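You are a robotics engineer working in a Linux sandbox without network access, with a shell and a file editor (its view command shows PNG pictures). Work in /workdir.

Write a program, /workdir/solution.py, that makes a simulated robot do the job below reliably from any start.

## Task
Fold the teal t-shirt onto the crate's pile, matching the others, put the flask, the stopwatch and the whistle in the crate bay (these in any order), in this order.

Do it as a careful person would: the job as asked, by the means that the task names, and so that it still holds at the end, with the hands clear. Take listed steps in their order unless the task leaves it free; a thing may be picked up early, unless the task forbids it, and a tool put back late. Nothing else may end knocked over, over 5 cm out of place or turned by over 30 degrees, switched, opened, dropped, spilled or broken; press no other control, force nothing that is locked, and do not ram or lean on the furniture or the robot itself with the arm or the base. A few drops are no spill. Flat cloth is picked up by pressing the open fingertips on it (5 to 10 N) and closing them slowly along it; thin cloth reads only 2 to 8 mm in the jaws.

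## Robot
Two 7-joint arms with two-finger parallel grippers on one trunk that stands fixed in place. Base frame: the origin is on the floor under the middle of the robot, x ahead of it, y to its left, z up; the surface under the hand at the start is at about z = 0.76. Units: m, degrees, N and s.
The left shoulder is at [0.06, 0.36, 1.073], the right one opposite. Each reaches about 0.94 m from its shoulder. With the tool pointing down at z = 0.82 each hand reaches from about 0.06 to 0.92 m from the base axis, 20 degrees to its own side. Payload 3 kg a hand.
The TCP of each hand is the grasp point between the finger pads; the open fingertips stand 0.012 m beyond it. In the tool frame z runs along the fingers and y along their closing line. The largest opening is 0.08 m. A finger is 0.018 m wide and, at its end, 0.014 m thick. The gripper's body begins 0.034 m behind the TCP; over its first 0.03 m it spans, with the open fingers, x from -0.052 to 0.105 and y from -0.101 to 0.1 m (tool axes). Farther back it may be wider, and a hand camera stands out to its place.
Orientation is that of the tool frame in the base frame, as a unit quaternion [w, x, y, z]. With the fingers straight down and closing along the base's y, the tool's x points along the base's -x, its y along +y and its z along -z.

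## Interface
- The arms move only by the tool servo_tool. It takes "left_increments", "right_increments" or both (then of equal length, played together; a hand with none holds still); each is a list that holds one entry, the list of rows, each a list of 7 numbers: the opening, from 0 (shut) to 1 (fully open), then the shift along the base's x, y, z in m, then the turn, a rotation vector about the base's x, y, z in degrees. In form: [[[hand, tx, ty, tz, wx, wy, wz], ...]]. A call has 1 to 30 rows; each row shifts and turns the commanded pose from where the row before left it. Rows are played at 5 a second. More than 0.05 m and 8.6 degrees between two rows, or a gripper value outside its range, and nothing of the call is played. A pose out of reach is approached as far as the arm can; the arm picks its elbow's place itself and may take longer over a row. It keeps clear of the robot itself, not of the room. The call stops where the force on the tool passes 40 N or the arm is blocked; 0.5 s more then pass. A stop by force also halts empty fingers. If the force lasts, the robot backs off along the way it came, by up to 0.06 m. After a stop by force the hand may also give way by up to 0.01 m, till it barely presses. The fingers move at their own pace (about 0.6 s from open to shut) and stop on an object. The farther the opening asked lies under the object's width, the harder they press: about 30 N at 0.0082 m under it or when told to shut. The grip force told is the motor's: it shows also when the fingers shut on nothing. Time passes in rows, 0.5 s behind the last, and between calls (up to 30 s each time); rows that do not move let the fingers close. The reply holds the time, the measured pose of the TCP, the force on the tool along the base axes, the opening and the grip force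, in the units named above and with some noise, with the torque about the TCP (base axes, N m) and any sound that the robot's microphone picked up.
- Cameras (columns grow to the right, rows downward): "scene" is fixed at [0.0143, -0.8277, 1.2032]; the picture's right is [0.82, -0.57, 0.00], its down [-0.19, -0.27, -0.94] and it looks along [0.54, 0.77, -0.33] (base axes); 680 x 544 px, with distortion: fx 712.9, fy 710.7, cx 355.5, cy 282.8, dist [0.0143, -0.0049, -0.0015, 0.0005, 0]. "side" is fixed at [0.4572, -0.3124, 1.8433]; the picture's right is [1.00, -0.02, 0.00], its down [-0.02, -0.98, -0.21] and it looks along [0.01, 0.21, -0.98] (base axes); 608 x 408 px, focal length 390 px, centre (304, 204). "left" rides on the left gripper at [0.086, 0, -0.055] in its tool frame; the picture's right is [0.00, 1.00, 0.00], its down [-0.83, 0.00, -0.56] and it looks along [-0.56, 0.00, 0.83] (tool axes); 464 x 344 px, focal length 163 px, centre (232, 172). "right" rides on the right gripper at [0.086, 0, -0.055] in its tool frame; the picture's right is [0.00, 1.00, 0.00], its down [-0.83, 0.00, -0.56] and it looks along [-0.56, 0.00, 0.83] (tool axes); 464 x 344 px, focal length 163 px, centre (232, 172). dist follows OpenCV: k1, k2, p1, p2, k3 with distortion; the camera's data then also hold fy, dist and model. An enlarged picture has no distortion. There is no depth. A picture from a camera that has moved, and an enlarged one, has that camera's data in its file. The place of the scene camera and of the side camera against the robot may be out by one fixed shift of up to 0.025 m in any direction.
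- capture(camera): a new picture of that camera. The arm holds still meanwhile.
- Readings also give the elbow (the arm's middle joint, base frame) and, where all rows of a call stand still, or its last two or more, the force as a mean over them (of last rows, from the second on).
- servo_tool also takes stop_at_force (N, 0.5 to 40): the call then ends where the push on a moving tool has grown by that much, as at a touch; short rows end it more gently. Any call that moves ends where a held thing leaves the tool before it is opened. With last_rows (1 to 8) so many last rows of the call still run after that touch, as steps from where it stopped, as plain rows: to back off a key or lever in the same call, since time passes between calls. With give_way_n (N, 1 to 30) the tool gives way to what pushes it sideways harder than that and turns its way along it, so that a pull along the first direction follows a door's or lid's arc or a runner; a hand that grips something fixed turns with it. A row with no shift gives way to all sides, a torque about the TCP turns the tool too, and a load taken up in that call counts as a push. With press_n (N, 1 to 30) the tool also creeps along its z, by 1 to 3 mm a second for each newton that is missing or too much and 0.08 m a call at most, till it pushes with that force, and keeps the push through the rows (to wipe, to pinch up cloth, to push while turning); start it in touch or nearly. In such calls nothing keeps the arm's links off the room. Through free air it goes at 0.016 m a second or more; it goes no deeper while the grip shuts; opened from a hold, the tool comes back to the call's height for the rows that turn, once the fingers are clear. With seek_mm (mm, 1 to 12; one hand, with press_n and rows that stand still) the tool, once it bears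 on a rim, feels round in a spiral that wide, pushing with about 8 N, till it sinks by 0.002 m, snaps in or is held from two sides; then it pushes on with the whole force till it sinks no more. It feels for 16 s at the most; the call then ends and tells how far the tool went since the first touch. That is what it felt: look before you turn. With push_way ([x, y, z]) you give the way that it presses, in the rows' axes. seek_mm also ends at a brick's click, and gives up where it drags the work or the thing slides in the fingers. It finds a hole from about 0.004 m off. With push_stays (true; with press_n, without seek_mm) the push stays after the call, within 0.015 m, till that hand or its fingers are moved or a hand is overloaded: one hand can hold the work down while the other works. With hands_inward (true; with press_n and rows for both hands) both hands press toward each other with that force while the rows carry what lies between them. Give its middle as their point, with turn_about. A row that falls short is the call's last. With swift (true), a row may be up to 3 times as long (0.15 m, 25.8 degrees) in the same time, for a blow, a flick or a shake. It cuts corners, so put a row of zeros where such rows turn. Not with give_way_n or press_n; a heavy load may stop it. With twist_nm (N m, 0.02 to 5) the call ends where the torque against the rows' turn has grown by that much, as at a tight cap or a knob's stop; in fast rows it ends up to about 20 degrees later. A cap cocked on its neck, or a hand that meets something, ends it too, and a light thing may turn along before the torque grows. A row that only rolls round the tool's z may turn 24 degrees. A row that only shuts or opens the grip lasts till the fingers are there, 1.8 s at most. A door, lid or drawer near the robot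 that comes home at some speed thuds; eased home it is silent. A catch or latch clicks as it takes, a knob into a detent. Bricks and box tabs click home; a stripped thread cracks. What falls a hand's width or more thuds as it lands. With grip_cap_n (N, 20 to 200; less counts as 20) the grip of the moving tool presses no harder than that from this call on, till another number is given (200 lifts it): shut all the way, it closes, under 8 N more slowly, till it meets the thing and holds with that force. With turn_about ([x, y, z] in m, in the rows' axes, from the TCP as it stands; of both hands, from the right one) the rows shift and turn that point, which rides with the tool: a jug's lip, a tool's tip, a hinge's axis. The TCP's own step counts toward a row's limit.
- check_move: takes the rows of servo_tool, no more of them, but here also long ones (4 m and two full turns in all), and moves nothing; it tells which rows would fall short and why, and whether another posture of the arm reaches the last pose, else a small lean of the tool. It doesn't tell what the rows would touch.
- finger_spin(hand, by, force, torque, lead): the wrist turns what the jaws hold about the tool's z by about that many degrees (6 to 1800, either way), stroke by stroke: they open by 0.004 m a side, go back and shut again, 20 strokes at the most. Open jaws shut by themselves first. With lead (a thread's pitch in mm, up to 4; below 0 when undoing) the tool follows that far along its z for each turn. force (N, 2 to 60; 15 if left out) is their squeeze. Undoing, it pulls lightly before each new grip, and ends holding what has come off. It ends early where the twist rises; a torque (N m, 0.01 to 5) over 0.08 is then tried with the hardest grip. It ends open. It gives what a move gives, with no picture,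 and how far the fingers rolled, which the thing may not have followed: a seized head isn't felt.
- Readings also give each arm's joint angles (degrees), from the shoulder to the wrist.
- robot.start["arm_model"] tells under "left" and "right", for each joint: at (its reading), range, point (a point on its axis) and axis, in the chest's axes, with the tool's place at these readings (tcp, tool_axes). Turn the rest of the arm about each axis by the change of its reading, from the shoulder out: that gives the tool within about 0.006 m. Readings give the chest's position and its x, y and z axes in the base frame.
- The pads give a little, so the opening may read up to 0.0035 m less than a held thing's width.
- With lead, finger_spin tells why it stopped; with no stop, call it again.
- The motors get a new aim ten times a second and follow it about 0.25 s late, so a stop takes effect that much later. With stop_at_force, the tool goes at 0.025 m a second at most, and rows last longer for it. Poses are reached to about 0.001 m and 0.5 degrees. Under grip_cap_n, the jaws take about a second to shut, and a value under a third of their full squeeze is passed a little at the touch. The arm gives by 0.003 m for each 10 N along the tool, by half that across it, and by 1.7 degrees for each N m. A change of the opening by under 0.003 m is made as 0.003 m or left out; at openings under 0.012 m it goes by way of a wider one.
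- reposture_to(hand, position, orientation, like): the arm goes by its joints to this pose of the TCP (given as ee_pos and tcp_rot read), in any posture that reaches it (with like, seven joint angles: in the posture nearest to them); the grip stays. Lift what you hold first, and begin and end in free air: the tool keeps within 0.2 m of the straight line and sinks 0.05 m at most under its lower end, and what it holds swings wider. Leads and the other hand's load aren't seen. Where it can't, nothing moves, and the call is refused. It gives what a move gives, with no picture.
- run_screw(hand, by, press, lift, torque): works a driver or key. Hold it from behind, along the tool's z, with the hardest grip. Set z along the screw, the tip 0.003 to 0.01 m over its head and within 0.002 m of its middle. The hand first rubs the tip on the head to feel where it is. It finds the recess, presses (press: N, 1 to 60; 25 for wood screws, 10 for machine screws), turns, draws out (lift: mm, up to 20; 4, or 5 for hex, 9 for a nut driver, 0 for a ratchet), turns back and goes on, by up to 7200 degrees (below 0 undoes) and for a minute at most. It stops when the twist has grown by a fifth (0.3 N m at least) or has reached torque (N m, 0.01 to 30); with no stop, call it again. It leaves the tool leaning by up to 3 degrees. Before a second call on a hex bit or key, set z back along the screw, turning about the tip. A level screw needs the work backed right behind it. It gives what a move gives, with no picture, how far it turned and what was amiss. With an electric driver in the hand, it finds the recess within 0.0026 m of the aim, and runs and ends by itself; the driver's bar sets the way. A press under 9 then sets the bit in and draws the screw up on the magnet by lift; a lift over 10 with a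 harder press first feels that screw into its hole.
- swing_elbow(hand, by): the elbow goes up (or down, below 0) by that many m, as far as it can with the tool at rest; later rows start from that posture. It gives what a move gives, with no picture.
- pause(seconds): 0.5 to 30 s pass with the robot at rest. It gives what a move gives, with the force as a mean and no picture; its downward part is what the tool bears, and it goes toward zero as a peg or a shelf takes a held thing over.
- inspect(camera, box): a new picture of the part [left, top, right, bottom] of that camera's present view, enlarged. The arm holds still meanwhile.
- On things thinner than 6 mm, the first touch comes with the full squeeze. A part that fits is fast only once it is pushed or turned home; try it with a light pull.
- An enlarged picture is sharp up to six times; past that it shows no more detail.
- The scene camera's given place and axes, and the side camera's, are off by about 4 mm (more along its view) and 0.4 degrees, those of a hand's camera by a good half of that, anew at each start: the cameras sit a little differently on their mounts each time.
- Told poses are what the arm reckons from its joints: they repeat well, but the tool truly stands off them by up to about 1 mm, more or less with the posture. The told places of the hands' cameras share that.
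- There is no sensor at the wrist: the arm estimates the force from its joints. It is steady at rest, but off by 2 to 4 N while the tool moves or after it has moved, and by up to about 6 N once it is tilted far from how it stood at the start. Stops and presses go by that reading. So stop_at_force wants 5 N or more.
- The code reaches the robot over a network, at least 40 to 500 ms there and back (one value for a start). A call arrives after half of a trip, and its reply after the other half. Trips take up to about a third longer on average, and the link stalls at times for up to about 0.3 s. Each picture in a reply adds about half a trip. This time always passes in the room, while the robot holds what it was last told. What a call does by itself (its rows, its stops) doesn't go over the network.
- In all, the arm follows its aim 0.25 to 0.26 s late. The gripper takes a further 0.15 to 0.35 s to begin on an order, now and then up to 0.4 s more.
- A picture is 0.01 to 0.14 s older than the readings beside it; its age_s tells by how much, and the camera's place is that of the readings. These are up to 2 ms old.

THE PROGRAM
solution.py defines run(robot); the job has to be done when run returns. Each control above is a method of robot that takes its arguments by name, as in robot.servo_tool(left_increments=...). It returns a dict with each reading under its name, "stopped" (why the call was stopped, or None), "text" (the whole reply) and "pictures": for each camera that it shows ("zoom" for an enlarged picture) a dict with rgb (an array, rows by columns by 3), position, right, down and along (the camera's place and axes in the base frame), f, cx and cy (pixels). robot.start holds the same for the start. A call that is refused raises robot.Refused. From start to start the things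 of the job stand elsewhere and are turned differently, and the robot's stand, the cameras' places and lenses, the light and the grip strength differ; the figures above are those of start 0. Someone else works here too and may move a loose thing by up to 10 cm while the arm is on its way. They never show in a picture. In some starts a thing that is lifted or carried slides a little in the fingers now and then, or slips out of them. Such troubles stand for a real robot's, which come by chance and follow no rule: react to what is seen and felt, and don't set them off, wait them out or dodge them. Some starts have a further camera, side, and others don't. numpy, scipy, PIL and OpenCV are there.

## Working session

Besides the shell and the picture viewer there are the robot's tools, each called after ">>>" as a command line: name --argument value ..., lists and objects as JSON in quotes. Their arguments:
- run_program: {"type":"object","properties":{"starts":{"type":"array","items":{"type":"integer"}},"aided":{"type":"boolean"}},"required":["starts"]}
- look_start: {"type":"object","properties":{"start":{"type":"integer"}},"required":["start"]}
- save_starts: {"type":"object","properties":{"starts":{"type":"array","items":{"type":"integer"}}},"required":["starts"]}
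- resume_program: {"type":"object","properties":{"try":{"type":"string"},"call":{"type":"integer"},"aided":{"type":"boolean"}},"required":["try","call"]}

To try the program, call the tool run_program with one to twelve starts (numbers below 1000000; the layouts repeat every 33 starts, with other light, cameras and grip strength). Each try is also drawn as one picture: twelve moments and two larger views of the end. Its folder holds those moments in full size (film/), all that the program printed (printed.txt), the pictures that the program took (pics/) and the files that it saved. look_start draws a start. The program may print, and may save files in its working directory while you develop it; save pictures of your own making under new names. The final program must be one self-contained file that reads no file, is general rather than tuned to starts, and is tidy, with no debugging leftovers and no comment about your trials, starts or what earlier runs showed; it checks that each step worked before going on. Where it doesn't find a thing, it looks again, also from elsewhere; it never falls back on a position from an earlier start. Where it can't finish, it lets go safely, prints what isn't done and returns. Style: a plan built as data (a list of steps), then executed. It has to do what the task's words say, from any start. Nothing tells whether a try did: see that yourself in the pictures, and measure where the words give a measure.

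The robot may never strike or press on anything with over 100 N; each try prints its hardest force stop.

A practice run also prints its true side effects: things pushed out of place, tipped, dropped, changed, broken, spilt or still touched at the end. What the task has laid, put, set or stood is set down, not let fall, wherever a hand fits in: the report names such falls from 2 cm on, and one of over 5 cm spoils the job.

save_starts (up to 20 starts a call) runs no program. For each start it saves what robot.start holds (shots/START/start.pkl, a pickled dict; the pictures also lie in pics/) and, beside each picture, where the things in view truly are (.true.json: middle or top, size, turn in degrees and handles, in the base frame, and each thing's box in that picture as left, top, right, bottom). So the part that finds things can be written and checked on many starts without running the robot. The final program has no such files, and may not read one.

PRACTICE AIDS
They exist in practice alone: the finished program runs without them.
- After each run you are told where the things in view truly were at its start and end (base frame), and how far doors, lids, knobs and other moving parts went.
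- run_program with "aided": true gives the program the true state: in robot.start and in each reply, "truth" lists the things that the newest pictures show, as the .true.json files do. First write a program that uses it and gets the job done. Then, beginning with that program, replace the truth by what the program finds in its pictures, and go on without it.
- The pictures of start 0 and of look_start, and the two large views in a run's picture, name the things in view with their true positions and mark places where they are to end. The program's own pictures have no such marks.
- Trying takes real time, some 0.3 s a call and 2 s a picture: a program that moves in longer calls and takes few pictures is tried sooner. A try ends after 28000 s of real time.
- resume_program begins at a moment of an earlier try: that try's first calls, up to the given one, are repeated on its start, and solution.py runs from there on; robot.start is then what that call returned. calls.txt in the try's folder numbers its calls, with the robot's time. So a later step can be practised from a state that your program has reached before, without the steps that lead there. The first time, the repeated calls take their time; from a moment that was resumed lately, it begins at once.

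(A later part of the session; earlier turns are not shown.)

>>> run_program --starts '[60,47,44,56,63,43]'

```text
start 60: the program ran to its end; ended at 424 s after 173 calls; force stops 1, the hardest at 40 N; side effects: none; picture: runs/025_start60/film.png
truly, at the start (base frame, m): teal t-shirt middle [0.315, -0.65, 0.79], its own corners (two of the hem, then the upper outer ends) [[0.237, -0.631, 0.762], [0.304, -0.679, 0.765], [0.304, -0.736, 0.761], [0.259, -0.562, 0.761]], the middle of its top edge [0.415, -0.674, 0.769], 18% lying open; flask middle [0.261, 0.092, 0.836], turned -99.0 degrees; crate bay top [0.386, 0.01, 0.768], turned -90.0 degrees; stopwatch middle [0.261, 0.002, 0.778], turned -91.0 degrees; whistle middle [0.256, -0.087, 0.778], turned -79.0 degrees; squad crate middle [0.53, 0.01, 0.787], turned -90.0 degrees; folded teal t-shirt middle [0.582, 0.014, 0.799], turned -89.0 degrees; gear board middle [0.26, -0.001, 0.764], turned -91.0 degrees; folded teal t-shirt middle [0.58, 0.011, 0.778], turned -91.0 degrees
truly, at the end (base frame, m): teal t-shirt middle [0.57, 0.011, 0.822], its own corners (two of the hem, then the upper outer ends) [[0.691, 0.15, 0.801], [0.679, -0.004, 0.828], [0.615, 0.004, 0.814], [0.547, 0.067, 0.814]], the middle of its top edge [0.686, -0.007, 0.831], 32% lying open; flask middle [0.38, 0.109, 0.835], turned -46.0 degrees; crate bay top [0.386, 0.01, 0.768], turned -90.0 degrees; stopwatch middle [0.385, -0.028, 0.777], turned -128.0 degrees; whistle middle [0.371, -0.085, 0.777], turned 18.0 degrees; squad crate middle [0.53, 0.01, 0.787], turned -90.0 degrees; gear board middle [0.26, -0.001, 0.764], turned -91.0 degrees; folded teal t-shirt middle [0.583, 0.015, 0.799], turned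 -89.0 degrees; folded teal t-shirt middle [0.58, 0.011, 0.778], turned -91.0 degrees; kitchen scale tare button middle [0.494, -0.865, 0.779], slid to -0.0 (shut 0.0, open 0.002)
truly, parts that move: table box right latch turns from 0 (shut) to 150 (open) degrees: 148 at the start, 148 to 148 on the way, 148 at the end; table box left latch turns from 0 (shut) to 150 (open) degrees: 148 at the start, 148 to 148 on the way, 148 at the end; kitchen scale tare button slides from 0 (shut) to 2 (open) mm: -0 at the start, -0 to -0 on the way, -0 at the end; dial turns from 0 (shut) to 355 (open) degrees: 0 at the start, 0 to 0 on the way, 0 at the end; table box carry handle turns from 0 (shut) to 92 (open) degrees: -0 at the start, -0 to -0 on the way, -0 at the end

start 47: the program ran to its end; ended at 403 s after 164 calls; force stops 0; side effects: none; picture: runs/025_start47/film.png
truly, at the start (base frame, m): teal t-shirt middle [0.316, -0.574, 0.79], its own corners (two of the hem, then the upper outer ends) [[0.237, -0.561, 0.762], [0.308, -0.604, 0.765], [0.312, -0.66, 0.761], [0.253, -0.49, 0.761]], the middle of its top edge [0.417, -0.589, 0.769], 18% lying open; flask middle [0.275, 0.193, 0.836], turned -98.0 degrees; crate bay top [0.387, 0.108, 0.768], turned -89.0 degrees; stopwatch middle [0.276, 0.103, 0.778], turned -90.0 degrees; whistle middle [0.273, 0.013, 0.778], turned -78.0 degrees; folded teal t-shirt middle [0.583, 0.116, 0.799], turned -88.0 degrees; folded teal t-shirt middle [0.58, 0.113, 0.778], turned -90.0 degrees; squad crate middle [0.531, 0.11, 0.787], turned -89.0 degrees; gear board middle [0.275, 0.1, 0.764], turned -90.0 degrees
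truly, at the end (base frame, m): teal t-shirt middle [0.575, 0.116, 0.823], its own corners (two of the hem, then the upper outer ends) [[0.678, 0.155, 0.811], [0.685, 0.068, 0.826], [0.591, 0.029, 0.818], [0.587, 0.188, 0.819]], the middle of its top edge [0.7, 0.124, 0.815], 27% lying open; flask middle [0.381, 0.205, 0.835], turned -60.0 degrees; crate bay top [0.387, 0.108, 0.768], turned -89.0 degrees; stopwatch middle [0.391, 0.069, 0.777], turned -129.0 degrees; whistle middle [0.38, 0.012, 0.777], turned 17.0 degrees; table box right latch middle [0.363, 0.521, 0.879], turned to 148.0 degrees (shut 0.0, open 150.0); storage box middle [0.365, 0.695, 0.84], turned -91.0 degrees; gear board middle [0.275, 0.1, 0.764], turned -90.0 degrees; squad crate middle [0.531, 0.11, 0.787], turned -89.0 degrees; folded teal t-shirt middle [0.583, 0.116, 0.799], turned -88.0 degrees; table box left latch middle [0.367, 0.868, 0.879], turned to 148.0 degrees (shut 0.0, open 150.0); folded teal t-shirt middle [0.58, 0.113, 0.778], turned -90.0 degrees
truly, parts that move: table box right latch turns from 0 (shut) to 150 (open) degrees: 148 at the start, 148 to 148 on the way, 148 at the end; dial turns from 0 (shut) to 355 (open) degrees: 0 at the start, 0 to 0 on the way, 0 at the end; table box carry handle turns from 0 (shut) to 92 (open) degrees: -0 at the start, -0 to -0 on the way, -0 at the end; kitchen scale tare button slides from 0 (shut) to 2 (open) mm: -0 at the start, -0 to -0 on the way, -0 at the end; table box left latch turns from 0 (shut) to 150 (open) degrees: 148 at the start, 148 to 148 on the way, 148 at the end

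start 44: the program ran to its end; ended at 475 s after 184 calls; force stops 0; side effects: none; picture: runs/025_start44/film.png
truly, at the start (base frame, m): teal t-shirt middle [0.375, -0.439, 0.79], its own corners (two of the hem, then the upper outer ends) [[0.295, -0.434, 0.762], [0.37, -0.469, 0.765], [0.38, -0.525, 0.761], [0.304, -0.362, 0.761]], the middle of its top edge [0.477, -0.444, 0.769], 18% lying open; flask middle [0.314, 0.241, 0.836], turned -100.0 degrees; crate bay top [0.436, 0.16, 0.768], turned -90.0 degrees; stopwatch middle [0.311, 0.151, 0.778], turned -92.0 degrees; whistle middle [0.304, 0.062, 0.778], turned -80.0 degrees; folded teal t-shirt middle [0.632, 0.164, 0.799], turned -89.0 degrees; folded teal t-shirt middle [0.63, 0.161, 0.778], turned -91.0 degrees; squad crate middle [0.58, 0.16, 0.787], turned -90.0 degrees; table box right latch middle [0.403, 0.557, 0.879], turned to 148.0 degrees (shut 0.0, open 150.0)
truly, at the end (base frame, m): teal t-shirt middle [0.623, 0.166, 0.824], its own corners (two of the hem, then the upper outer ends) [[0.725, 0.212, 0.82], [0.72, 0.109, 0.811], [0.648, 0.098, 0.818], [0.657, 0.226, 0.82]], the middle of its top edge [0.74, 0.164, 0.811], 29% lying open; flask middle [0.432, 0.26, 0.835], turned -75.0 degrees; crate bay top [0.436, 0.16, 0.768], turned -90.0 degrees; stopwatch middle [0.441, 0.126, 0.777], turned -131.0 degrees; whistle middle [0.424, 0.07, 0.777], turned 16.0 degrees; squad crate middle [0.58, 0.16, 0.787], turned -90.0 degrees; folded teal t-shirt middle [0.632, 0.164, 0.799], turned -89.0 degrees; gear board middle [0.31, 0.148, 0.764], turned -92.0 degrees; folded teal t-shirt middle [0.63, 0.161, 0.778], turned -91.0 degrees
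truly, parts that move: table box right latch turns from 0 (shut) to 150 (open) degrees: 148 at the start, 148 to 148 on the way, 148 at the end; kitchen scale tare button slides from 0 (shut) to 2 (open) mm: -0 at the start, -0 to -0 on the way, -0 at the end; dial turns from 0 (shut) to 355 (open) degrees: 0 at the start, 0 to 0 on the way, 0 at the end; table box carry handle turns from 0 (shut) to 92 (open) degrees: -0 at the start, -0 to -0 on the way, -0 at the end; table box left latch turns from 0 (shut) to 150 (open) degrees: 148 at the start, 148 to 148 on the way, 148 at the end

start 56: the program ran to its end; ended at 393 s after 168 calls; force stops 1, the hardest at 40 N; side effects: none; picture: runs/025_start56/film.png
truly, at the start (base frame, m): teal t-shirt middle [0.574, -0.38, 0.79], its own corners (two of the hem, then the upper outer ends) [[0.498, -0.354, 0.762], [0.561, -0.408, 0.765], [0.555, -0.465, 0.761], [0.526, -0.287, 0.761]], the middle of its top edge [0.671, -0.413, 0.769], 18% lying open; flask middle [0.454, 0.291, 0.836], turned -97.0 degrees; crate bay top [0.586, 0.21, 0.768], turned -90.0 degrees; stopwatch middle [0.458, 0.201, 0.778], turned -89.0 degrees; whistle middle [0.456, 0.111, 0.778], turned -77.0 degrees; gear board middle [0.457, 0.198, 0.764], turned -89.0 degrees; squad crate middle [0.73, 0.21, 0.787], turned -90.0 degrees; folded teal t-shirt middle [0.782, 0.214, 0.799], turned -89.0 degrees; folded teal t-shirt middle [0.78, 0.211, 0.778], turned -91.0 degrees; table box right latch middle [0.56, 0.604, 0.879], turned to 148.0 degrees (shut 0.0, open 150.0)
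truly, at the end (base frame, m): teal t-shirt middle [0.785, 0.208, 0.823], its own corners (two of the hem, then the upper outer ends) [[0.874, 0.226, 0.816], [0.87, 0.217, 0.823], [0.836, 0.12, 0.81], [0.806, 0.246, 0.824]], the middle of its top edge [0.896, 0.196, 0.811], 27% lying open; flask middle [0.589, 0.304, 0.835], turned -82.0 degrees; crate bay top [0.596, 0.205, 0.768], turned -89.0 degrees; stopwatch middle [0.6, 0.168, 0.777], turned -129.0 degrees; whistle middle [0.588, 0.112, 0.777], turned 16.0 degrees; gear board middle [0.457, 0.198, 0.764], turned -89.0 degrees; squad crate middle [0.74, 0.209, 0.787], turned -89.0 degrees; folded teal t-shirt middle [0.792, 0.214, 0.799], turned -88.0 degrees; folded teal t-shirt middle [0.79, 0.211, 0.778], turned -89.0 degrees
truly, parts that move: table box right latch turns from 0 (shut) to 150 (open) degrees: 148 at the start, 148 to 148 on the way, 148 at the end; kitchen scale tare button slides from 0 (shut) to 2 (open) mm: -0 at the start, -0 to -0 on the way, -0 at the end; dial turns from 0 (shut) to 355 (open) degrees: 0 at the start, 0 to 0 on the way, 0 at the end; table box carry handle turns from 0 (shut) to 92 (open) degrees: -0 at the start, -0 to -0 on the way, -0 at the end

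start 63: the program ran to its end; ended at 421 s after 181 calls; force stops 0; side effects: none; picture: runs/025_start63/film.png
truly, at the start (base frame, m): teal t-shirt middle [0.576, -0.397, 0.79], its own corners (two of the hem, then the upper outer ends) [[0.502, -0.366, 0.762], [0.561, -0.424, 0.765], [0.553, -0.48, 0.761], [0.533, -0.301, 0.761]], the middle of its top edge [0.671, -0.434, 0.769], 18% lying open; flask middle [0.507, 0.334, 0.836], turned -96.0 degrees; crate bay top [0.636, 0.26, 0.768], turned -90.0 degrees; stopwatch middle [0.512, 0.245, 0.778], turned -88.0 degrees; whistle middle [0.511, 0.155, 0.778], turned -76.0 degrees; gear board middle [0.511, 0.242, 0.764], turned -88.0 degrees; squad crate middle [0.78, 0.26, 0.787], turned -90.0 degrees; table box right latch middle [0.677, 0.635, 0.879], turned to 148.0 degrees (shut 0.0, open 150.0)
truly, at the end (base frame, m): teal t-shirt middle [0.833, 0.258, 0.823], its own corners (two of the hem, then the upper outer ends) [[0.93, 0.291, 0.83], [0.917, 0.233, 0.83], [0.86, 0.206, 0.827], [0.827, 0.318, 0.819]], the middle of its top edge [0.947, 0.258, 0.816], 28% lying open; flask middle [0.643, 0.357, 0.835], turned -94.0 degrees; crate bay top [0.642, 0.257, 0.768], turned -91.0 degrees; stopwatch middle [0.647, 0.221, 0.777], turned -128.0 degrees; whistle middle [0.633, 0.165, 0.777], turned 15.0 degrees; squad crate middle [0.786, 0.256, 0.787], turned -91.0 degrees; folded teal t-shirt middle [0.839, 0.26, 0.799], turned -90.0 degrees; gear board middle [0.511, 0.242, 0.764], turned -88.0 degrees; folded teal t-shirt middle [0.836, 0.257, 0.778], turned -91.0 degrees
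truly, parts that move: table box right latch turns from 0 (shut) to 150 (open) degrees: 148 at the start, 148 to 148 on the way, 148 at the end; kitchen scale tare button slides from 0 (shut) to 2 (open) mm: -0 at the start, -0 to -0 on the way, -0 at the end; dial turns from 0 (shut) to 355 (open) degrees: 0 at the start, 0 to 0 on the way, 0 at the end; table box carry handle turns from 0 (shut) to 92 (open) degrees: -0 at the start, -0 to -0 on the way, -0 at the end

start 43: the program ran to its end; ended at 424 s after 172 calls; force stops 0; side effects: none; picture: runs/025_start43/film.png
truly, at the start (base frame, m): teal t-shirt middle [0.628, -0.461, 0.79], its own corners (two of the hem, then the upper outer ends) [[0.549, -0.45, 0.762], [0.62, -0.491, 0.765], [0.626, -0.548, 0.761], [0.563, -0.379, 0.761]], the middle of its top edge [0.729, -0.475, 0.769], 18% lying open; flask middle [0.561, 0.271, 0.836], turned -97.0 degrees; crate bay top [0.687, 0.22, 0.768], turned -90.0 degrees; stopwatch middle [0.564, 0.182, 0.778], turned -89.0 degrees; whistle middle [0.562, 0.092, 0.778], turned -77.0 degrees; gear board middle [0.563, 0.179, 0.764], turned -89.0 degrees; table box right latch middle [0.66, 0.645, 0.879], turned to 148.0 degrees (shut 0.0, open 150.0); squad crate middle [0.831, 0.221, 0.787], turned -90.0 degrees
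truly, at the end (base frame, m): teal t-shirt middle [0.883, 0.214, 0.822], its own corners (two of the hem, then the upper outer ends) [[1.007, 0.245, 0.833], [0.991, 0.185, 0.818], [0.899, 0.165, 0.823], [0.906, 0.263, 0.818]], the middle of its top edge [0.991, 0.215, 0.825], 29% lying open; flask middle [0.692, 0.316, 0.835], turned -96.0 degrees; crate bay top [0.694, 0.217, 0.768], turned -89.0 degrees; stopwatch middle [0.699, 0.178, 0.777], turned -114.0 degrees; whistle middle [0.706, 0.127, 0.777], turned -161.0 degrees; squad crate middle [0.838, 0.219, 0.787], turned -89.0 degrees; folded teal t-shirt middle [0.89, 0.225, 0.799], turned -88.0 degrees; gear board middle [0.53, 0.167, 0.764], turned -103.0 degrees; folded teal t-shirt middle [0.887, 0.222, 0.778], turned -90.0 degrees
truly, parts that move: table box right latch turns from 0 (shut) to 150 (open) degrees: 148 at the start, 148 to 148 on the way, 148 at the end; dial turns from 0 (shut) to 355 (open) degrees: 0 at the start, 0 to 0 on the way, 0 at the end; table box carry handle turns from 0 (shut) to 92 (open) degrees: -0 at the start, -0 to -0 on the way, -0 at the end; kitchen scale tare button slides from 0 (shut) to 2 (open) mm: -0 at the start, -0 to -0 on the way, -0 at the end
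```

```bash
cd /workdir; python3 dev/pile.py 025; python3 dev/stats.py 025; for s in 60 56 43 44 47 63; do echo == $s; grep -B2 -E 'STOPPED|left the tool' runs/025_start$s/log.txt | grep -E 'STOPPED|left the tool|force|>' | cut -c7-260; done
```

```text
025_start43 x [-123 -117  111  121] y [-125 -117   94  102] size [0.244 0.227] fill 0.89
025_start44 x [-120 -116  104  116] y [-108 -102  112  120] size [0.236 0.228] fill 0.91
025_start47 x [-122 -117  115  125] y [-107 -100  105  110] size [0.247 0.216] fill 0.91
025_start56 x [-125 -119  103  112] y [-117 -110   96  105] size [0.237 0.221] fill 0.87
025_start60 x [-121 -118  106  119] y [-131 -121  124  135] size [0.239 0.266] fill 0.86
025_start63 x [-130 -124  107  115] y [-117 -107  100  104] size [0.245 0.221] fill 0.90
025 43   far 0.392/0.418 near -0.004 half 0.207 sh-ax  -2 skew -0.8 sh [104, -98] mid [106, -102] hem [97, -89] r20 r0 r0 r0 | print 0.102 -11
025 44   far 0.512/0.524 near 0.062 half 0.140 sh-ax  -1 skew -0.1 sh [108, -98] mid [106, -102] hem [102, -96] r0 r0 r0 r0 | print 0.096  -2
025 47   far 0.514/0.537 near 0.068 half 0.145 sh-ax -16 skew -1.9 sh [85, -109] mid [85, -105] hem [98, -94] r0 r0 r65 r0 | print 0.094   4
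025 56   far 0.504/0.512 near 0.034 half 0.151 sh-ax -20 skew -1.5 sh [93, -105] mid [96, -98] hem [77, -87] r19 r-1 r-1 r-1 | print 0.102  -0
025 60   far 0.506/0.526 near 0.066 half 0.141 sh-ax -14 skew -0.7 sh [96, -94] mid [104, -100] hem [131, -87] r65 r0 r-0 r0 r0 | print 0.090 -24
025 63   far 0.456/0.460 near -0.004 half 0.196 sh-ax  -8 skew -0.8 sh [95, -97] mid [92, -106] hem [146, -100] r20 r-0 r40 r-0 r180 | print 0.103  -2
== 60
162.0     5 stopped in row 5 (right hand): the force on the tool passed its limit at 40 N (the readings are from after the stop); the commanded pose is now the measured one r [0.398, -0.176, 0.781] w0.0405 f[0.4, 0.1, 0.0] j3 4
162.0 STOPPED stopped in row 5 (right hand): the force on the tool passed its limit at 40 N (the readings are from after the stop); the commanded pose is now the measured one {'left': [], 'right': [0.416, 0.404]} ['stops so far: 1, the hardest at 40 N', 
== 56
152.1     5 stopped in row 5 (right hand): the force on the tool passed its limit at 40 N (the readings are from after the stop); the commanded pose is now the measured one r [0.573, 0.033, 0.796] w0.0397 f[3.5, -3.7, -0.1] j3 7
152.1 STOPPED stopped in row 5 (right hand): the force on the tool passed its limit at 40 N (the readings are from after the stop); the commanded pose is now the measured one {'left': [], 'right': [0.156, 0.15]} ['stops so far: 1, the hardest at 40 N', '
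== 43
== 44
== 47
204.8     11 stopped in row 9 (right hand): the held thing left the tool; the commanded pose is now the measured one l [0.489, -0.281, 0.782] w0.0106 f[-1.1, -1.3, 3.4] j3 10 r [0.489, -0.441, 0.781] w0.0092 f[0.0, 1.7, 3.2] j3 -1
== 63
```

View /workdir/tmp/a.png

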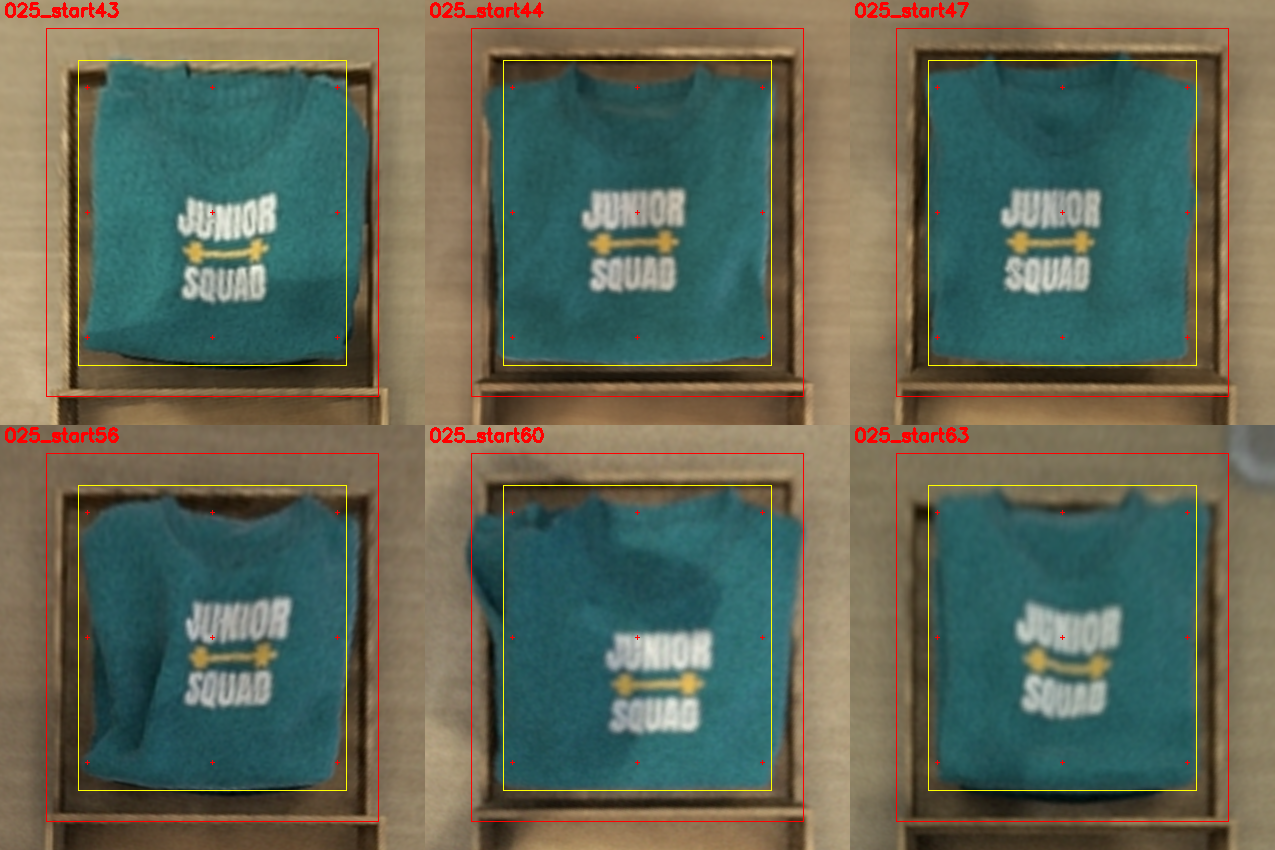

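```bash
cd /workdir && wc -l src/*.py && cat src/e_cloth.py
```

```text
  193 src/a_motion.py
  246 src/b_vision.py
   96 src/c_room.py
  143 src/d_gear.py
  111 src/e_cloth.py
  220 src/f_shirt.py
  142 src/g_pile.py
 1151 total


class Cloth(Gear):
    """Handles cloth; places are given in the frame of the table's edge."""

    def __init__(self, robot):
        super().__init__(robot)
        self.shirt = self.flask = self.clutter = None

    def hold(self, hand, x, y, z, yaw=None, grip=0.0, level=False, inward=0.0, floor=TABLE):
        """A pose that reaches the place; if not told otherwise the fingers close along x and the camera points outwards."""
        yaw = -90.0 * SIDE[hand] if yaw is None else yaw
        return reach(hand, self.edge.world(x, y), z, self.edge.yaw + yaw, grip, level, floor, -inward * SIDE[hand] * self.edge.y)

    def pair(self, x, y, z, half, inward=0.0, floor=TABLE, turn=0.0, **pace):
        """A leg for both hands, each half to its side of the place."""
        places = {h: Frame((x, y), turn).world(0.0, SIDE[h] * half) for h in HANDS}
        return {**{h: self.hold(h, *xy, z, inward=inward, floor=floor) for h, xy in places.items()}, **pace}

    def farthest(self, leg_at, low=0.13, high=0.6):
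        """The largest x for which the hands reach the leg that leg_at makes of it."""
        for _ in range(8):
            x = (low + high) / 2
            leg = leg_at(x)
            low, high = (x, high) if min(slack(h, leg[h]) for h in HANDS if h in leg) >= 0 else (low, x)
        return low

    def clearance(self, p, bay=None):
        """How far the gripper's body at pose p stays clear of the crate and the flask; the camera may dip into the bay."""
        points = body(p)
        x, y = (bay or self.bay).local(points).T
        gaps = np.max([abs(x - 0.144) - 0.2, abs(y) - 0.14, points[:, 2] - np.where(x < 0.085, BAY_RIM, PILE_TOP)], 0)
        gaps = np.where(BODY[:, 0] > 0.06, np.maximum(gaps, np.minimum(0.05 - abs(x), 0.134 - abs(y))), gaps)
        if self.flask is not None:
            beside = np.linalg.norm(points[:, :2] - self.flask, axis=1) - GEAR['flask']['radius'] - 0.008
            gaps = np.minimum(gaps, np.maximum(beside, points[:, 2] - BOARD - FLASK_HEIGHT))
        return gaps.min()

    def strain(self, hand, p, bay=None):
        """A cost for pose p, in degrees of lean; it is large where the hand cannot go there."""
        lack = max(-slack(hand, p), 0) + max(0.012 - self.clearance(p, bay), 0) + (not wrist_allows(hand, p, p[3]))
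        return np.hypot(p[4], p[5]) + 3000 * lack

    def see(self, x, y, z=0.768):
        """Takes the shirt's outline from above, and notes where the flask and other things stand."""
        for height, aside in ((1.2, 0.0), (1.28, -0.15), (1.28, 0.15)):
            centre = np.array([x, y + aside])
            place = self.edge.world(*centre)
            hand = 'right' if slack('right', pose(place, 1.2, 0.0)) > -0.1 else 'left'
            view = self.look(place, hand, height)
            flask = find_flask(view, self.edge.world(0.06, -0.08), 0.2)
            self.flask = flask[0] if flask else self.flask
            shirt = find_shirt(view, self.edge, self.bay, centre, z)
            if shirt:
                self.shirt, self.clutter = shirt, self.edge.local(find_clutter(view, place))
                return shirt
        raise Trouble('the shirt was not found')

    def grab(self, spots, opening=0.5, z=0.78, push=8, inward=0.0, thickest=0.0062):
        """Pinches cloth; spots gives for each hand the place, the yaw and the way to go farther in after a miss."""
        todo, misses = list(spots), dict.fromkeys(spots, 0)
        for attempt in range(3):
            low = {h: self.hold(h, *(np.add(xy, 0.008 * misses[h] * np.array(deeper))), z, yaw, opening + 0.1 * misses[h], True, inward * (abs(yaw) == 90))
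                   for h, (xy, yaw, deeper) in spots.items() if h in todo}
            rise = {h: 0.07 if not attempt else 0.0 if self.has_cloth(h) else 0.02 for h in todo}
            self.go({**{h: raised(p, rise[h]) for h, p in low.items()}, 'rows': 3}, {**low, 'step': 0.035})
            if max(self.place(h)[2] for h in todo) > z + 0.025:
                break
            self.pinch(todo, push + attempt)
            misses = {h: n + (self.width(h) < 0.0018) for h, n in misses.items()}
            todo = [h for h in todo if not self.has_cloth(h) or not (attempt or 0.0018 < self.width(h) < thickest)]
            if not todo:
                return True
        self.let_go(list(spots))
        return False

    def has_cloth(self, hand):
        return 0.0007 < self.width(hand) < 0.016

    def approach(self, spots, opening, inward=0.0):
        """Brings empty hands over the places that they are to pinch."""
        wide = 0.06 * (len(spots) - 1)
        self.travel({h: self.hold(h, xy[0], xy[1] + SIDE[h] * wide, 0.96, yaw, opening, inward=inward) for h, (xy, yaw, _) in spots.items()})

    def let_go(self, hands, opening=0.4):
        self.go({**{h: self.at(h, grip=opening) for h in hands}, 'rows': 4}, {h: self.at(h, grip=opening, z=self.aim[h][2] + 0.07) for h in hands})

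    def fold_over(self, start, end):
        """With one hand, takes the cloth's edge at start and lays it down at end."""
        start, end = np.array(start), np.array(end)

        def effort(choice):
            hand, yaw = choice
            first, last = self.hold(hand, *start, 0.775, yaw, level=True), self.hold(hand, *end, 0.787, yaw)
            return self.strain(hand, first) + 0.3 * self.strain(hand, last) + 0.3 * abs(wrap(yaw, 180)) + 0.05 * abs(yaw) + 8 * (hand == 'left')
        hand, yaw = min(((h, y) for h in HANDS for y in (0, 20, -20, 40, -40, 65, -65, 90, -90, -180 * SIDE[h])), key=effort)
        spots = {hand: (start, yaw, unit(end - start))}
        self.approach(spots, 0.5)
        if self.grab(spots):
            apex, foot = 0.4 * np.linalg.norm(end - start), self.aim[hand][2]
            self.go(*({hand: self.hold(hand, *(start + f * (end - start)), foot + f * (0.787 - foot) + k * apex, yaw), 'step': 0.035}
                      for f, k in ((0.15, 0.5), (0.5, 1.0), (0.85, 0.55), (1.0, 0.0))))
            self.let_go([hand])

    def carry(self, *legs):
        """Moves both hands with cloth in them; a leg that falls short does not keep the next ones from being tried."""
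        legs = list(legs)
        while legs and self.go(*legs) and all(map(self.has_cloth, HANDS)):
            gaps = [sum(np.linalg.norm(leg[h][:3] - self.place(h)) for h in HANDS) for leg in legs]
            legs = legs[int(np.argmin(gaps)) + 1:]
        return all(map(self.has_cloth, HANDS))
```

```bash
cd /workdir && cat src/f_shirt.py
```

```text
SHIRT_LENGTH, SHIRT_WIDTH, NECK, SHOULDER_SLOPE = 0.478, 0.344, 0.11, 0.33
SLEEVE_LINE, CREASE_DRIFT = -0.445, 0.007


class Shirt(Cloth):
    """Spreads and folds the shirt."""

    line = skew = hem = collar = None

    def nearest_hang(self):
        """How near to the robot the hands can hold the shirt up."""
        return max(0.015, 0.325 - self.edge.origin @ self.edge.x)

    def least_lean(self, hand, xy, yaws=(-90, -80, -70, -60, -50)):
        """Of these yaws the first with which the hand pinches there nearly upright, else the best; and its lean."""
        def lean(yaw):
            return self.strain(hand, self.hold(hand, *xy, 0.775, yaw, level=True))
        yaw = min(yaws, key=lambda y: max(lean(y), 20))
        return yaw, lean(yaw)

    def fetch(self, xy, least):
        """With the right hand, draws a place of the shirt to the left till the left hand reaches it; gives where it then lies."""
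        def handy(place):
            return self.least_lean('left', place)[1] < 30 and np.linalg.norm(self.edge.world(*place) - SHOULDER['right'][:2]) > 0.28
        shifts = sorted((np.array([k * d, d]) for d in np.arange(least, 0.3, 0.02) for k in (0.2, 0.0, 0.5, 0.8)), key=lambda s: round(s[1], 3))
        goal = next((xy + s for s in shifts if handy(xy + s)), xy)
        spots = {'right': (xy, 90, (0, -1))}
        if goal[1] > xy[1]:
            self.approach(spots, 0.45)
            if self.grab(spots, 0.45, 0.783, thickest=0.016):
                self.go({'right': self.at('right', z=0.79)}, {'right': self.hold('right', *(goal + [0, 0.008]), 0.785), 'step': 0.03})
                self.let_go(['right'])
            self.see(*self.shirt.middle, 0.765)
        return goal

    def take_sleeves(self, heaped):
        """Pinches the shirt's left and right ends; a heap is first drawn out by its near flap, which bares the other sleeve."""
        shirt = self.see(0.15, -0.55)
        left = self.fetch(shirt.near_flap(), 0.06) if heaped else self.fetch(shirt.tip((0, 1), 0.025), 0.0)
        shirt = self.shirt
        left, right = shirt.rim(left, (0, 1), 0.017), shirt.rim(shirt.tip((0, -1), 0.014), (0, -1), 0.011)
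        left[0], right[0] = max(left[0], 0.016), max(right[0], 0.016)
        yaw = self.least_lean('left', left)[0]
        spots = {'right': (right, 90, (0, 1)), 'left': (left, yaw, (0, -1))}
        if left[1] - right[1] < 0.16:
            return False
        self.approach(spots, 0.5, 12)
        if not self.grab(spots, 0.55, 0.783, inward=12, thickest=0.016):
            return False
        self.go({h: self.hold(h, *(xy + [0, 0.04 * SIDE[h]]), 0.86, yaw) for h, (xy, yaw, _) in spots.items()})
        return True

    def spread_front_up(self, heaped):
        """Hangs the shirt by its sleeves and draws it away over the table; tells whether the hem then lies straight."""
        if self.take_sleeves(heaped):
            x = self.nearest_hang()
            path = ((0.07, 1.05, 0.17), (0.0, 1.13, 0.225), (0.0, 1.04, 0.225), (0.04, 0.94, 0.225), (0.17, 0.85, 0.225), (0.315, 0.82, 0.225))
            if not self.carry(*(self.pair(x + ahead, SLEEVE_LINE, z, half) for ahead, z, half in path)):
                self.bring_back()
        self.let_go(HANDS, 0.7)
        shirt = self.see(0.19, SLEEVE_LINE)
        widths = [-np.diff(shirt.sides(shirt.near + x))[0] for x in (0.035, 0.1)]
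        return all(abs(w - SHIRT_WIDTH) < 0.022 for w in widths)

    def bring_back(self):
        """After a slip, lays what is still held down on the table."""
        for hand in filter(self.has_cloth, HANDS):
            self.go({other(hand): self.rest(other(hand))})
            self.go({hand: self.hold(hand, 0.36, SLEEVE_LINE + 0.1 * SIDE[hand], max(self.aim[hand][2], 1.0))},
                    {hand: self.hold(hand, 0.2, SLEEVE_LINE + 0.1 * SIDE[hand], 0.83), 'step': 0.035})

    def folding_place(self):
        """The line on which the shirt is best folded, and how far the hem can be drawn along it."""
        def hem(y):
            corner = max(self.farthest(lambda x: {h: self.hold(h, x, y + (0.04 if h == 'left' else 0.165), 0.775, -30 * SIDE[h], level=True)}) for h in HANDS)
            return min(self.farthest(lambda x: self.pair(x, y, 0.805, 0.156)), corner + 0.035, min(0.46 + 0.6 * self.nearest_hang(), 0.5))

        def merit(y):
            return min(hem(y), self.farthest(lambda x: self.pair(x, y, 0.8, 0.08, 12)) + 0.05) - 0.4 * abs(y + 0.45)
        y = max((-0.45, -0.42, -0.39, -0.49), key=merit)
        return y, hem(y)

    def spread_front_down(self):
        """Hangs the shirt by its hem and lays it down away from the robot; tells whether it then lies flat."""
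        shirt, spots = self.shirt, {}
        for hand in HANDS:
            y = shirt.sides(shirt.near + 0.035)[HANDS.index(hand)] - SIDE[hand] * 0.017
            spots[hand] = (np.array([max(shirt.ends(y)[0] + 0.009, 0.016), y]), -90 * SIDE[hand], (1, 0))
        self.approach(spots, 0.62)
        if self.grab(spots, 0.62):
            half, (y, hem) = np.linalg.norm(spots['left'][0] - spots['right'][0]) / 2, self.folding_place()
            if hem < 0.46:
                path = ((-0.045, 1.25), (-0.015, 0.95), (0.085, 0.85), (hem, 0.805))
            else:
                path = ((0.015, 1.25), (0.025, 1.2), (0.285, 0.97), (hem, 0.795))
            first = self.nearest_hang()
            path = ((first + 0.1, 1.0), (max(first, 0.055), 1.27), *path)
            if not self.carry(*(self.pair(x, y, z, half, step=0.03 if z < 0.9 else 0.048) for x, z in path)):
                self.bring_back()
            self.let_go(HANDS)
        shirt = self.see(0.24, self.folding_place()[0])
        widths = [-np.diff(shirt.sides(shirt.far - x))[0] for x in (0.045, 0.1, 0.15)]
        return all(-0.035 < w - SHIRT_WIDTH < 0.022 for w in widths) and shirt.far - shirt.near > 0.3 and len(shirt.printed) < 150

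    def spread(self):
        if self.folding_place()[1] < 0.2:
            raise Trouble('it lies out of the reach of one hand')
        for attempt in range(4):
            if (self.spread_front_up(attempt == 0) or attempt % 2) and self.spread_front_down():
                return
        raise Trouble('the shirt does not lie flat')

    def axis(self, x):
        """Where the shirt's middle line lies at x."""
        return self.line + self.skew * (x - self.hem + 0.07)

    def fold_side(self, x, side, crease, allowed, slant=0.0):
        """Folds the edge at x over a crease along the shirt, if it lies farther out than allowed."""
        y = self.axis(x) + CREASE_DRIFT
        out = side * (self.shirt.sides(x)[int(side < 0)] - y)
        needed = out + side * CREASE_DRIFT > allowed
        if needed:
            self.fold_over((x, y + side * (out - 0.011)), (max(x - slant, 0.027), y + side * (2 * crease - out + 0.007)))
        return needed

    def look_along(self):
        return self.see(max(self.hem - 0.2, 0.16), self.line)

    def fold_at(self, x, crease, slant=0.0):
        for _ in range(3):
            if not any([self.fold_side(x, side, crease, 0.135, slant) for side in (1, -1)]):
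                return
            self.look_along()

    def tuck(self, allowed=0.124):
        """Folds in whatever still sticks out at the sides."""
        for _ in range(3):
            xs = np.arange(max(self.shirt.near + 0.015, 0.027), self.shirt.far - 0.015, 0.005)
            out = ndimage.uniform_filter1d(np.array([self.shirt.sides(x) - self.axis(x) for x in xs]) * [1, -1], 3, axis=0)
            if not any([self.fold_side(xs[out[:, k].argmax()], side, 0.1, allowed) for k, side in enumerate((1, -1))]):
                return
            self.look_along()

    def measure(self):
        """Takes the flat shirt's middle line, hem and collar; a hem may be rolled under, a collar hang over the edge."""
        shirt = self.shirt
        xs = shirt.far - np.linspace(0.05, 0.19, 8)
        slope, offset = np.polyfit(xs, [shirt.sides(x).mean() for x in xs], 1)
        far, shoulders = shirt.ends(offset + slope * shirt.far)[1], -np.diff(shirt.sides(0.03))[0] / 2
        self.collar = shirt.near if shirt.near > 0.004 else far - SHIRT_LENGTH
        if shoulders < 0.195 and far > 0.41:
            self.collar = max(self.collar, 0.024 - SHOULDER_SLOPE * (shoulders - NECK / 2))
        self.hem = max(far, self.collar + SHIRT_LENGTH - 0.012)
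        self.line, self.skew = offset + slope * (far - 0.07), np.clip(0.8 * slope, -0.06, 0.06)
        return far

    def fold_sides(self):
        far = self.measure()
        corner = self.farthest(lambda x: {'right': self.hold('right', x, self.line + 0.165, 0.775, 20, level=True, floor=TABLE + 0.004)})
        self.fold_at(np.clip(corner, far - 0.06, far - 0.035), 0.106)
        self.fold_at(max(self.collar + 0.135, 0.027), np.interp(self.collar, [-0.09, -0.04], [0.095, 0.102]), 0.018)
        self.tuck()
        self.hem = max(self.hem, self.shirt.ends(self.line)[1])
        self.collar = max(self.collar, self.hem - SHIRT_LENGTH)

    def left_grip(self, xy, bay=None):
        """The strain of the left hand at a pinch beside the right one, and the yaw that keeps it least."""
        poses = {yaw: self.hold('left', *xy, 0.78, yaw, level=True, inward=12 * (yaw == -90)) for yaw in (-90, -75, -60)}
        return min((self.strain('left', p, bay) + 0.8 * (yaw + 90), yaw) for yaw, p in poses.items())

    def take_pair(self, x_of, y, half, **how):
        """Pinches with both hands, each half to its side of y and at the x that x_of gives there; gives their middle."""
        how = {'opening': 0.55, 'z': 0.783, **how}
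        for inward, out in ((12, half), (18, half + 0.004)):
            left, right = (np.array([x_of(y + SIDE[h] * out), y + SIDE[h] * out]) for h in HANDS)
            spots = {'left': (left, self.left_grip(left)[1], (1, 0)), 'right': (right, 90, (1, 0))}
            self.approach(spots, how['opening'], inward)
            if self.grab(spots, inward=inward, **how):
                return np.mean([self.edge.local(self.place(h))[0] for h in HANDS])
        raise Trouble('the shirt could not be pinched')

    def overhang(self):
        """How far the collar hangs over the table's edge."""
        return max(-self.collar, 0.0) if self.shirt.near < 0.004 else 0.0

    def hitch(self):
        """Draws a collar that hangs far over the table's edge up onto the table."""
        overhang, y = self.overhang(), self.shirt.sides(0.04).mean()
        x = self.take_pair(lambda y: max(0.035, 0.1 - overhang), y, 0.08, thickest=0.016)
        path = ((0.02, 0.81), (0.02 + 0.6 * overhang, 0.83), (0.035 + overhang, 0.8))
        if self.carry(*(self.pair(x + ahead, y, z, 0.08, 12, step=0.03) for ahead, z in path)):
            self.collar = -0.02
        self.let_go(HANDS)
        self.look_along()

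    def fold_in_half(self):
        """Lays the collar on the hem; after a slip it takes the collar back and begins again."""
        for _ in range(3):
            for _ in range(2):
                if self.overhang() > 0.055:
                    self.hitch()
            self.tuck()
            left, right = self.shirt.sides(self.shirt.near + 0.035)
            y, half = (left + right) / 2, np.clip((left - right) / 2 - 0.013, 0.077, 0.086)
            x = self.take_pair(lambda y: max(self.shirt.ends(y)[0], 0.008) + 0.007, y, half)
            deep = np.clip(x + self.overhang() - 0.022, 0.0, 0.06) if self.overhang() else 0.0
            goal = self.line + np.clip(y - self.axis(x), -0.015, 0.015)
            end = min(self.hem - 0.033 - deep, self.farthest(lambda x: self.pair(x, goal, 0.8, half, 12)))
            arc = np.array([(-0.415, 0.03), (-0.375, 0.09), (-0.28, 0.15), (-0.19, 0.16), (-0.05, 0.075), (0.0, 0.0)]) * (1 - deep / 0.206)
            laid = self.carry(*(self.pair(end + ahead, np.interp(ahead, [-0.4, 0.0], [y, goal]), 0.8 + rise, half, 12, step=0.033) for ahead, rise in arc))
            if not laid:
                self.go(self.pair(x, y, 0.8, half, 12, step=0.03))
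            self.let_go(HANDS)
            if laid:
                self.see(end - 0.09, self.line, 0.778)
                return
            self.look_along()
        raise Trouble('the shirt kept slipping from the fingers')
```

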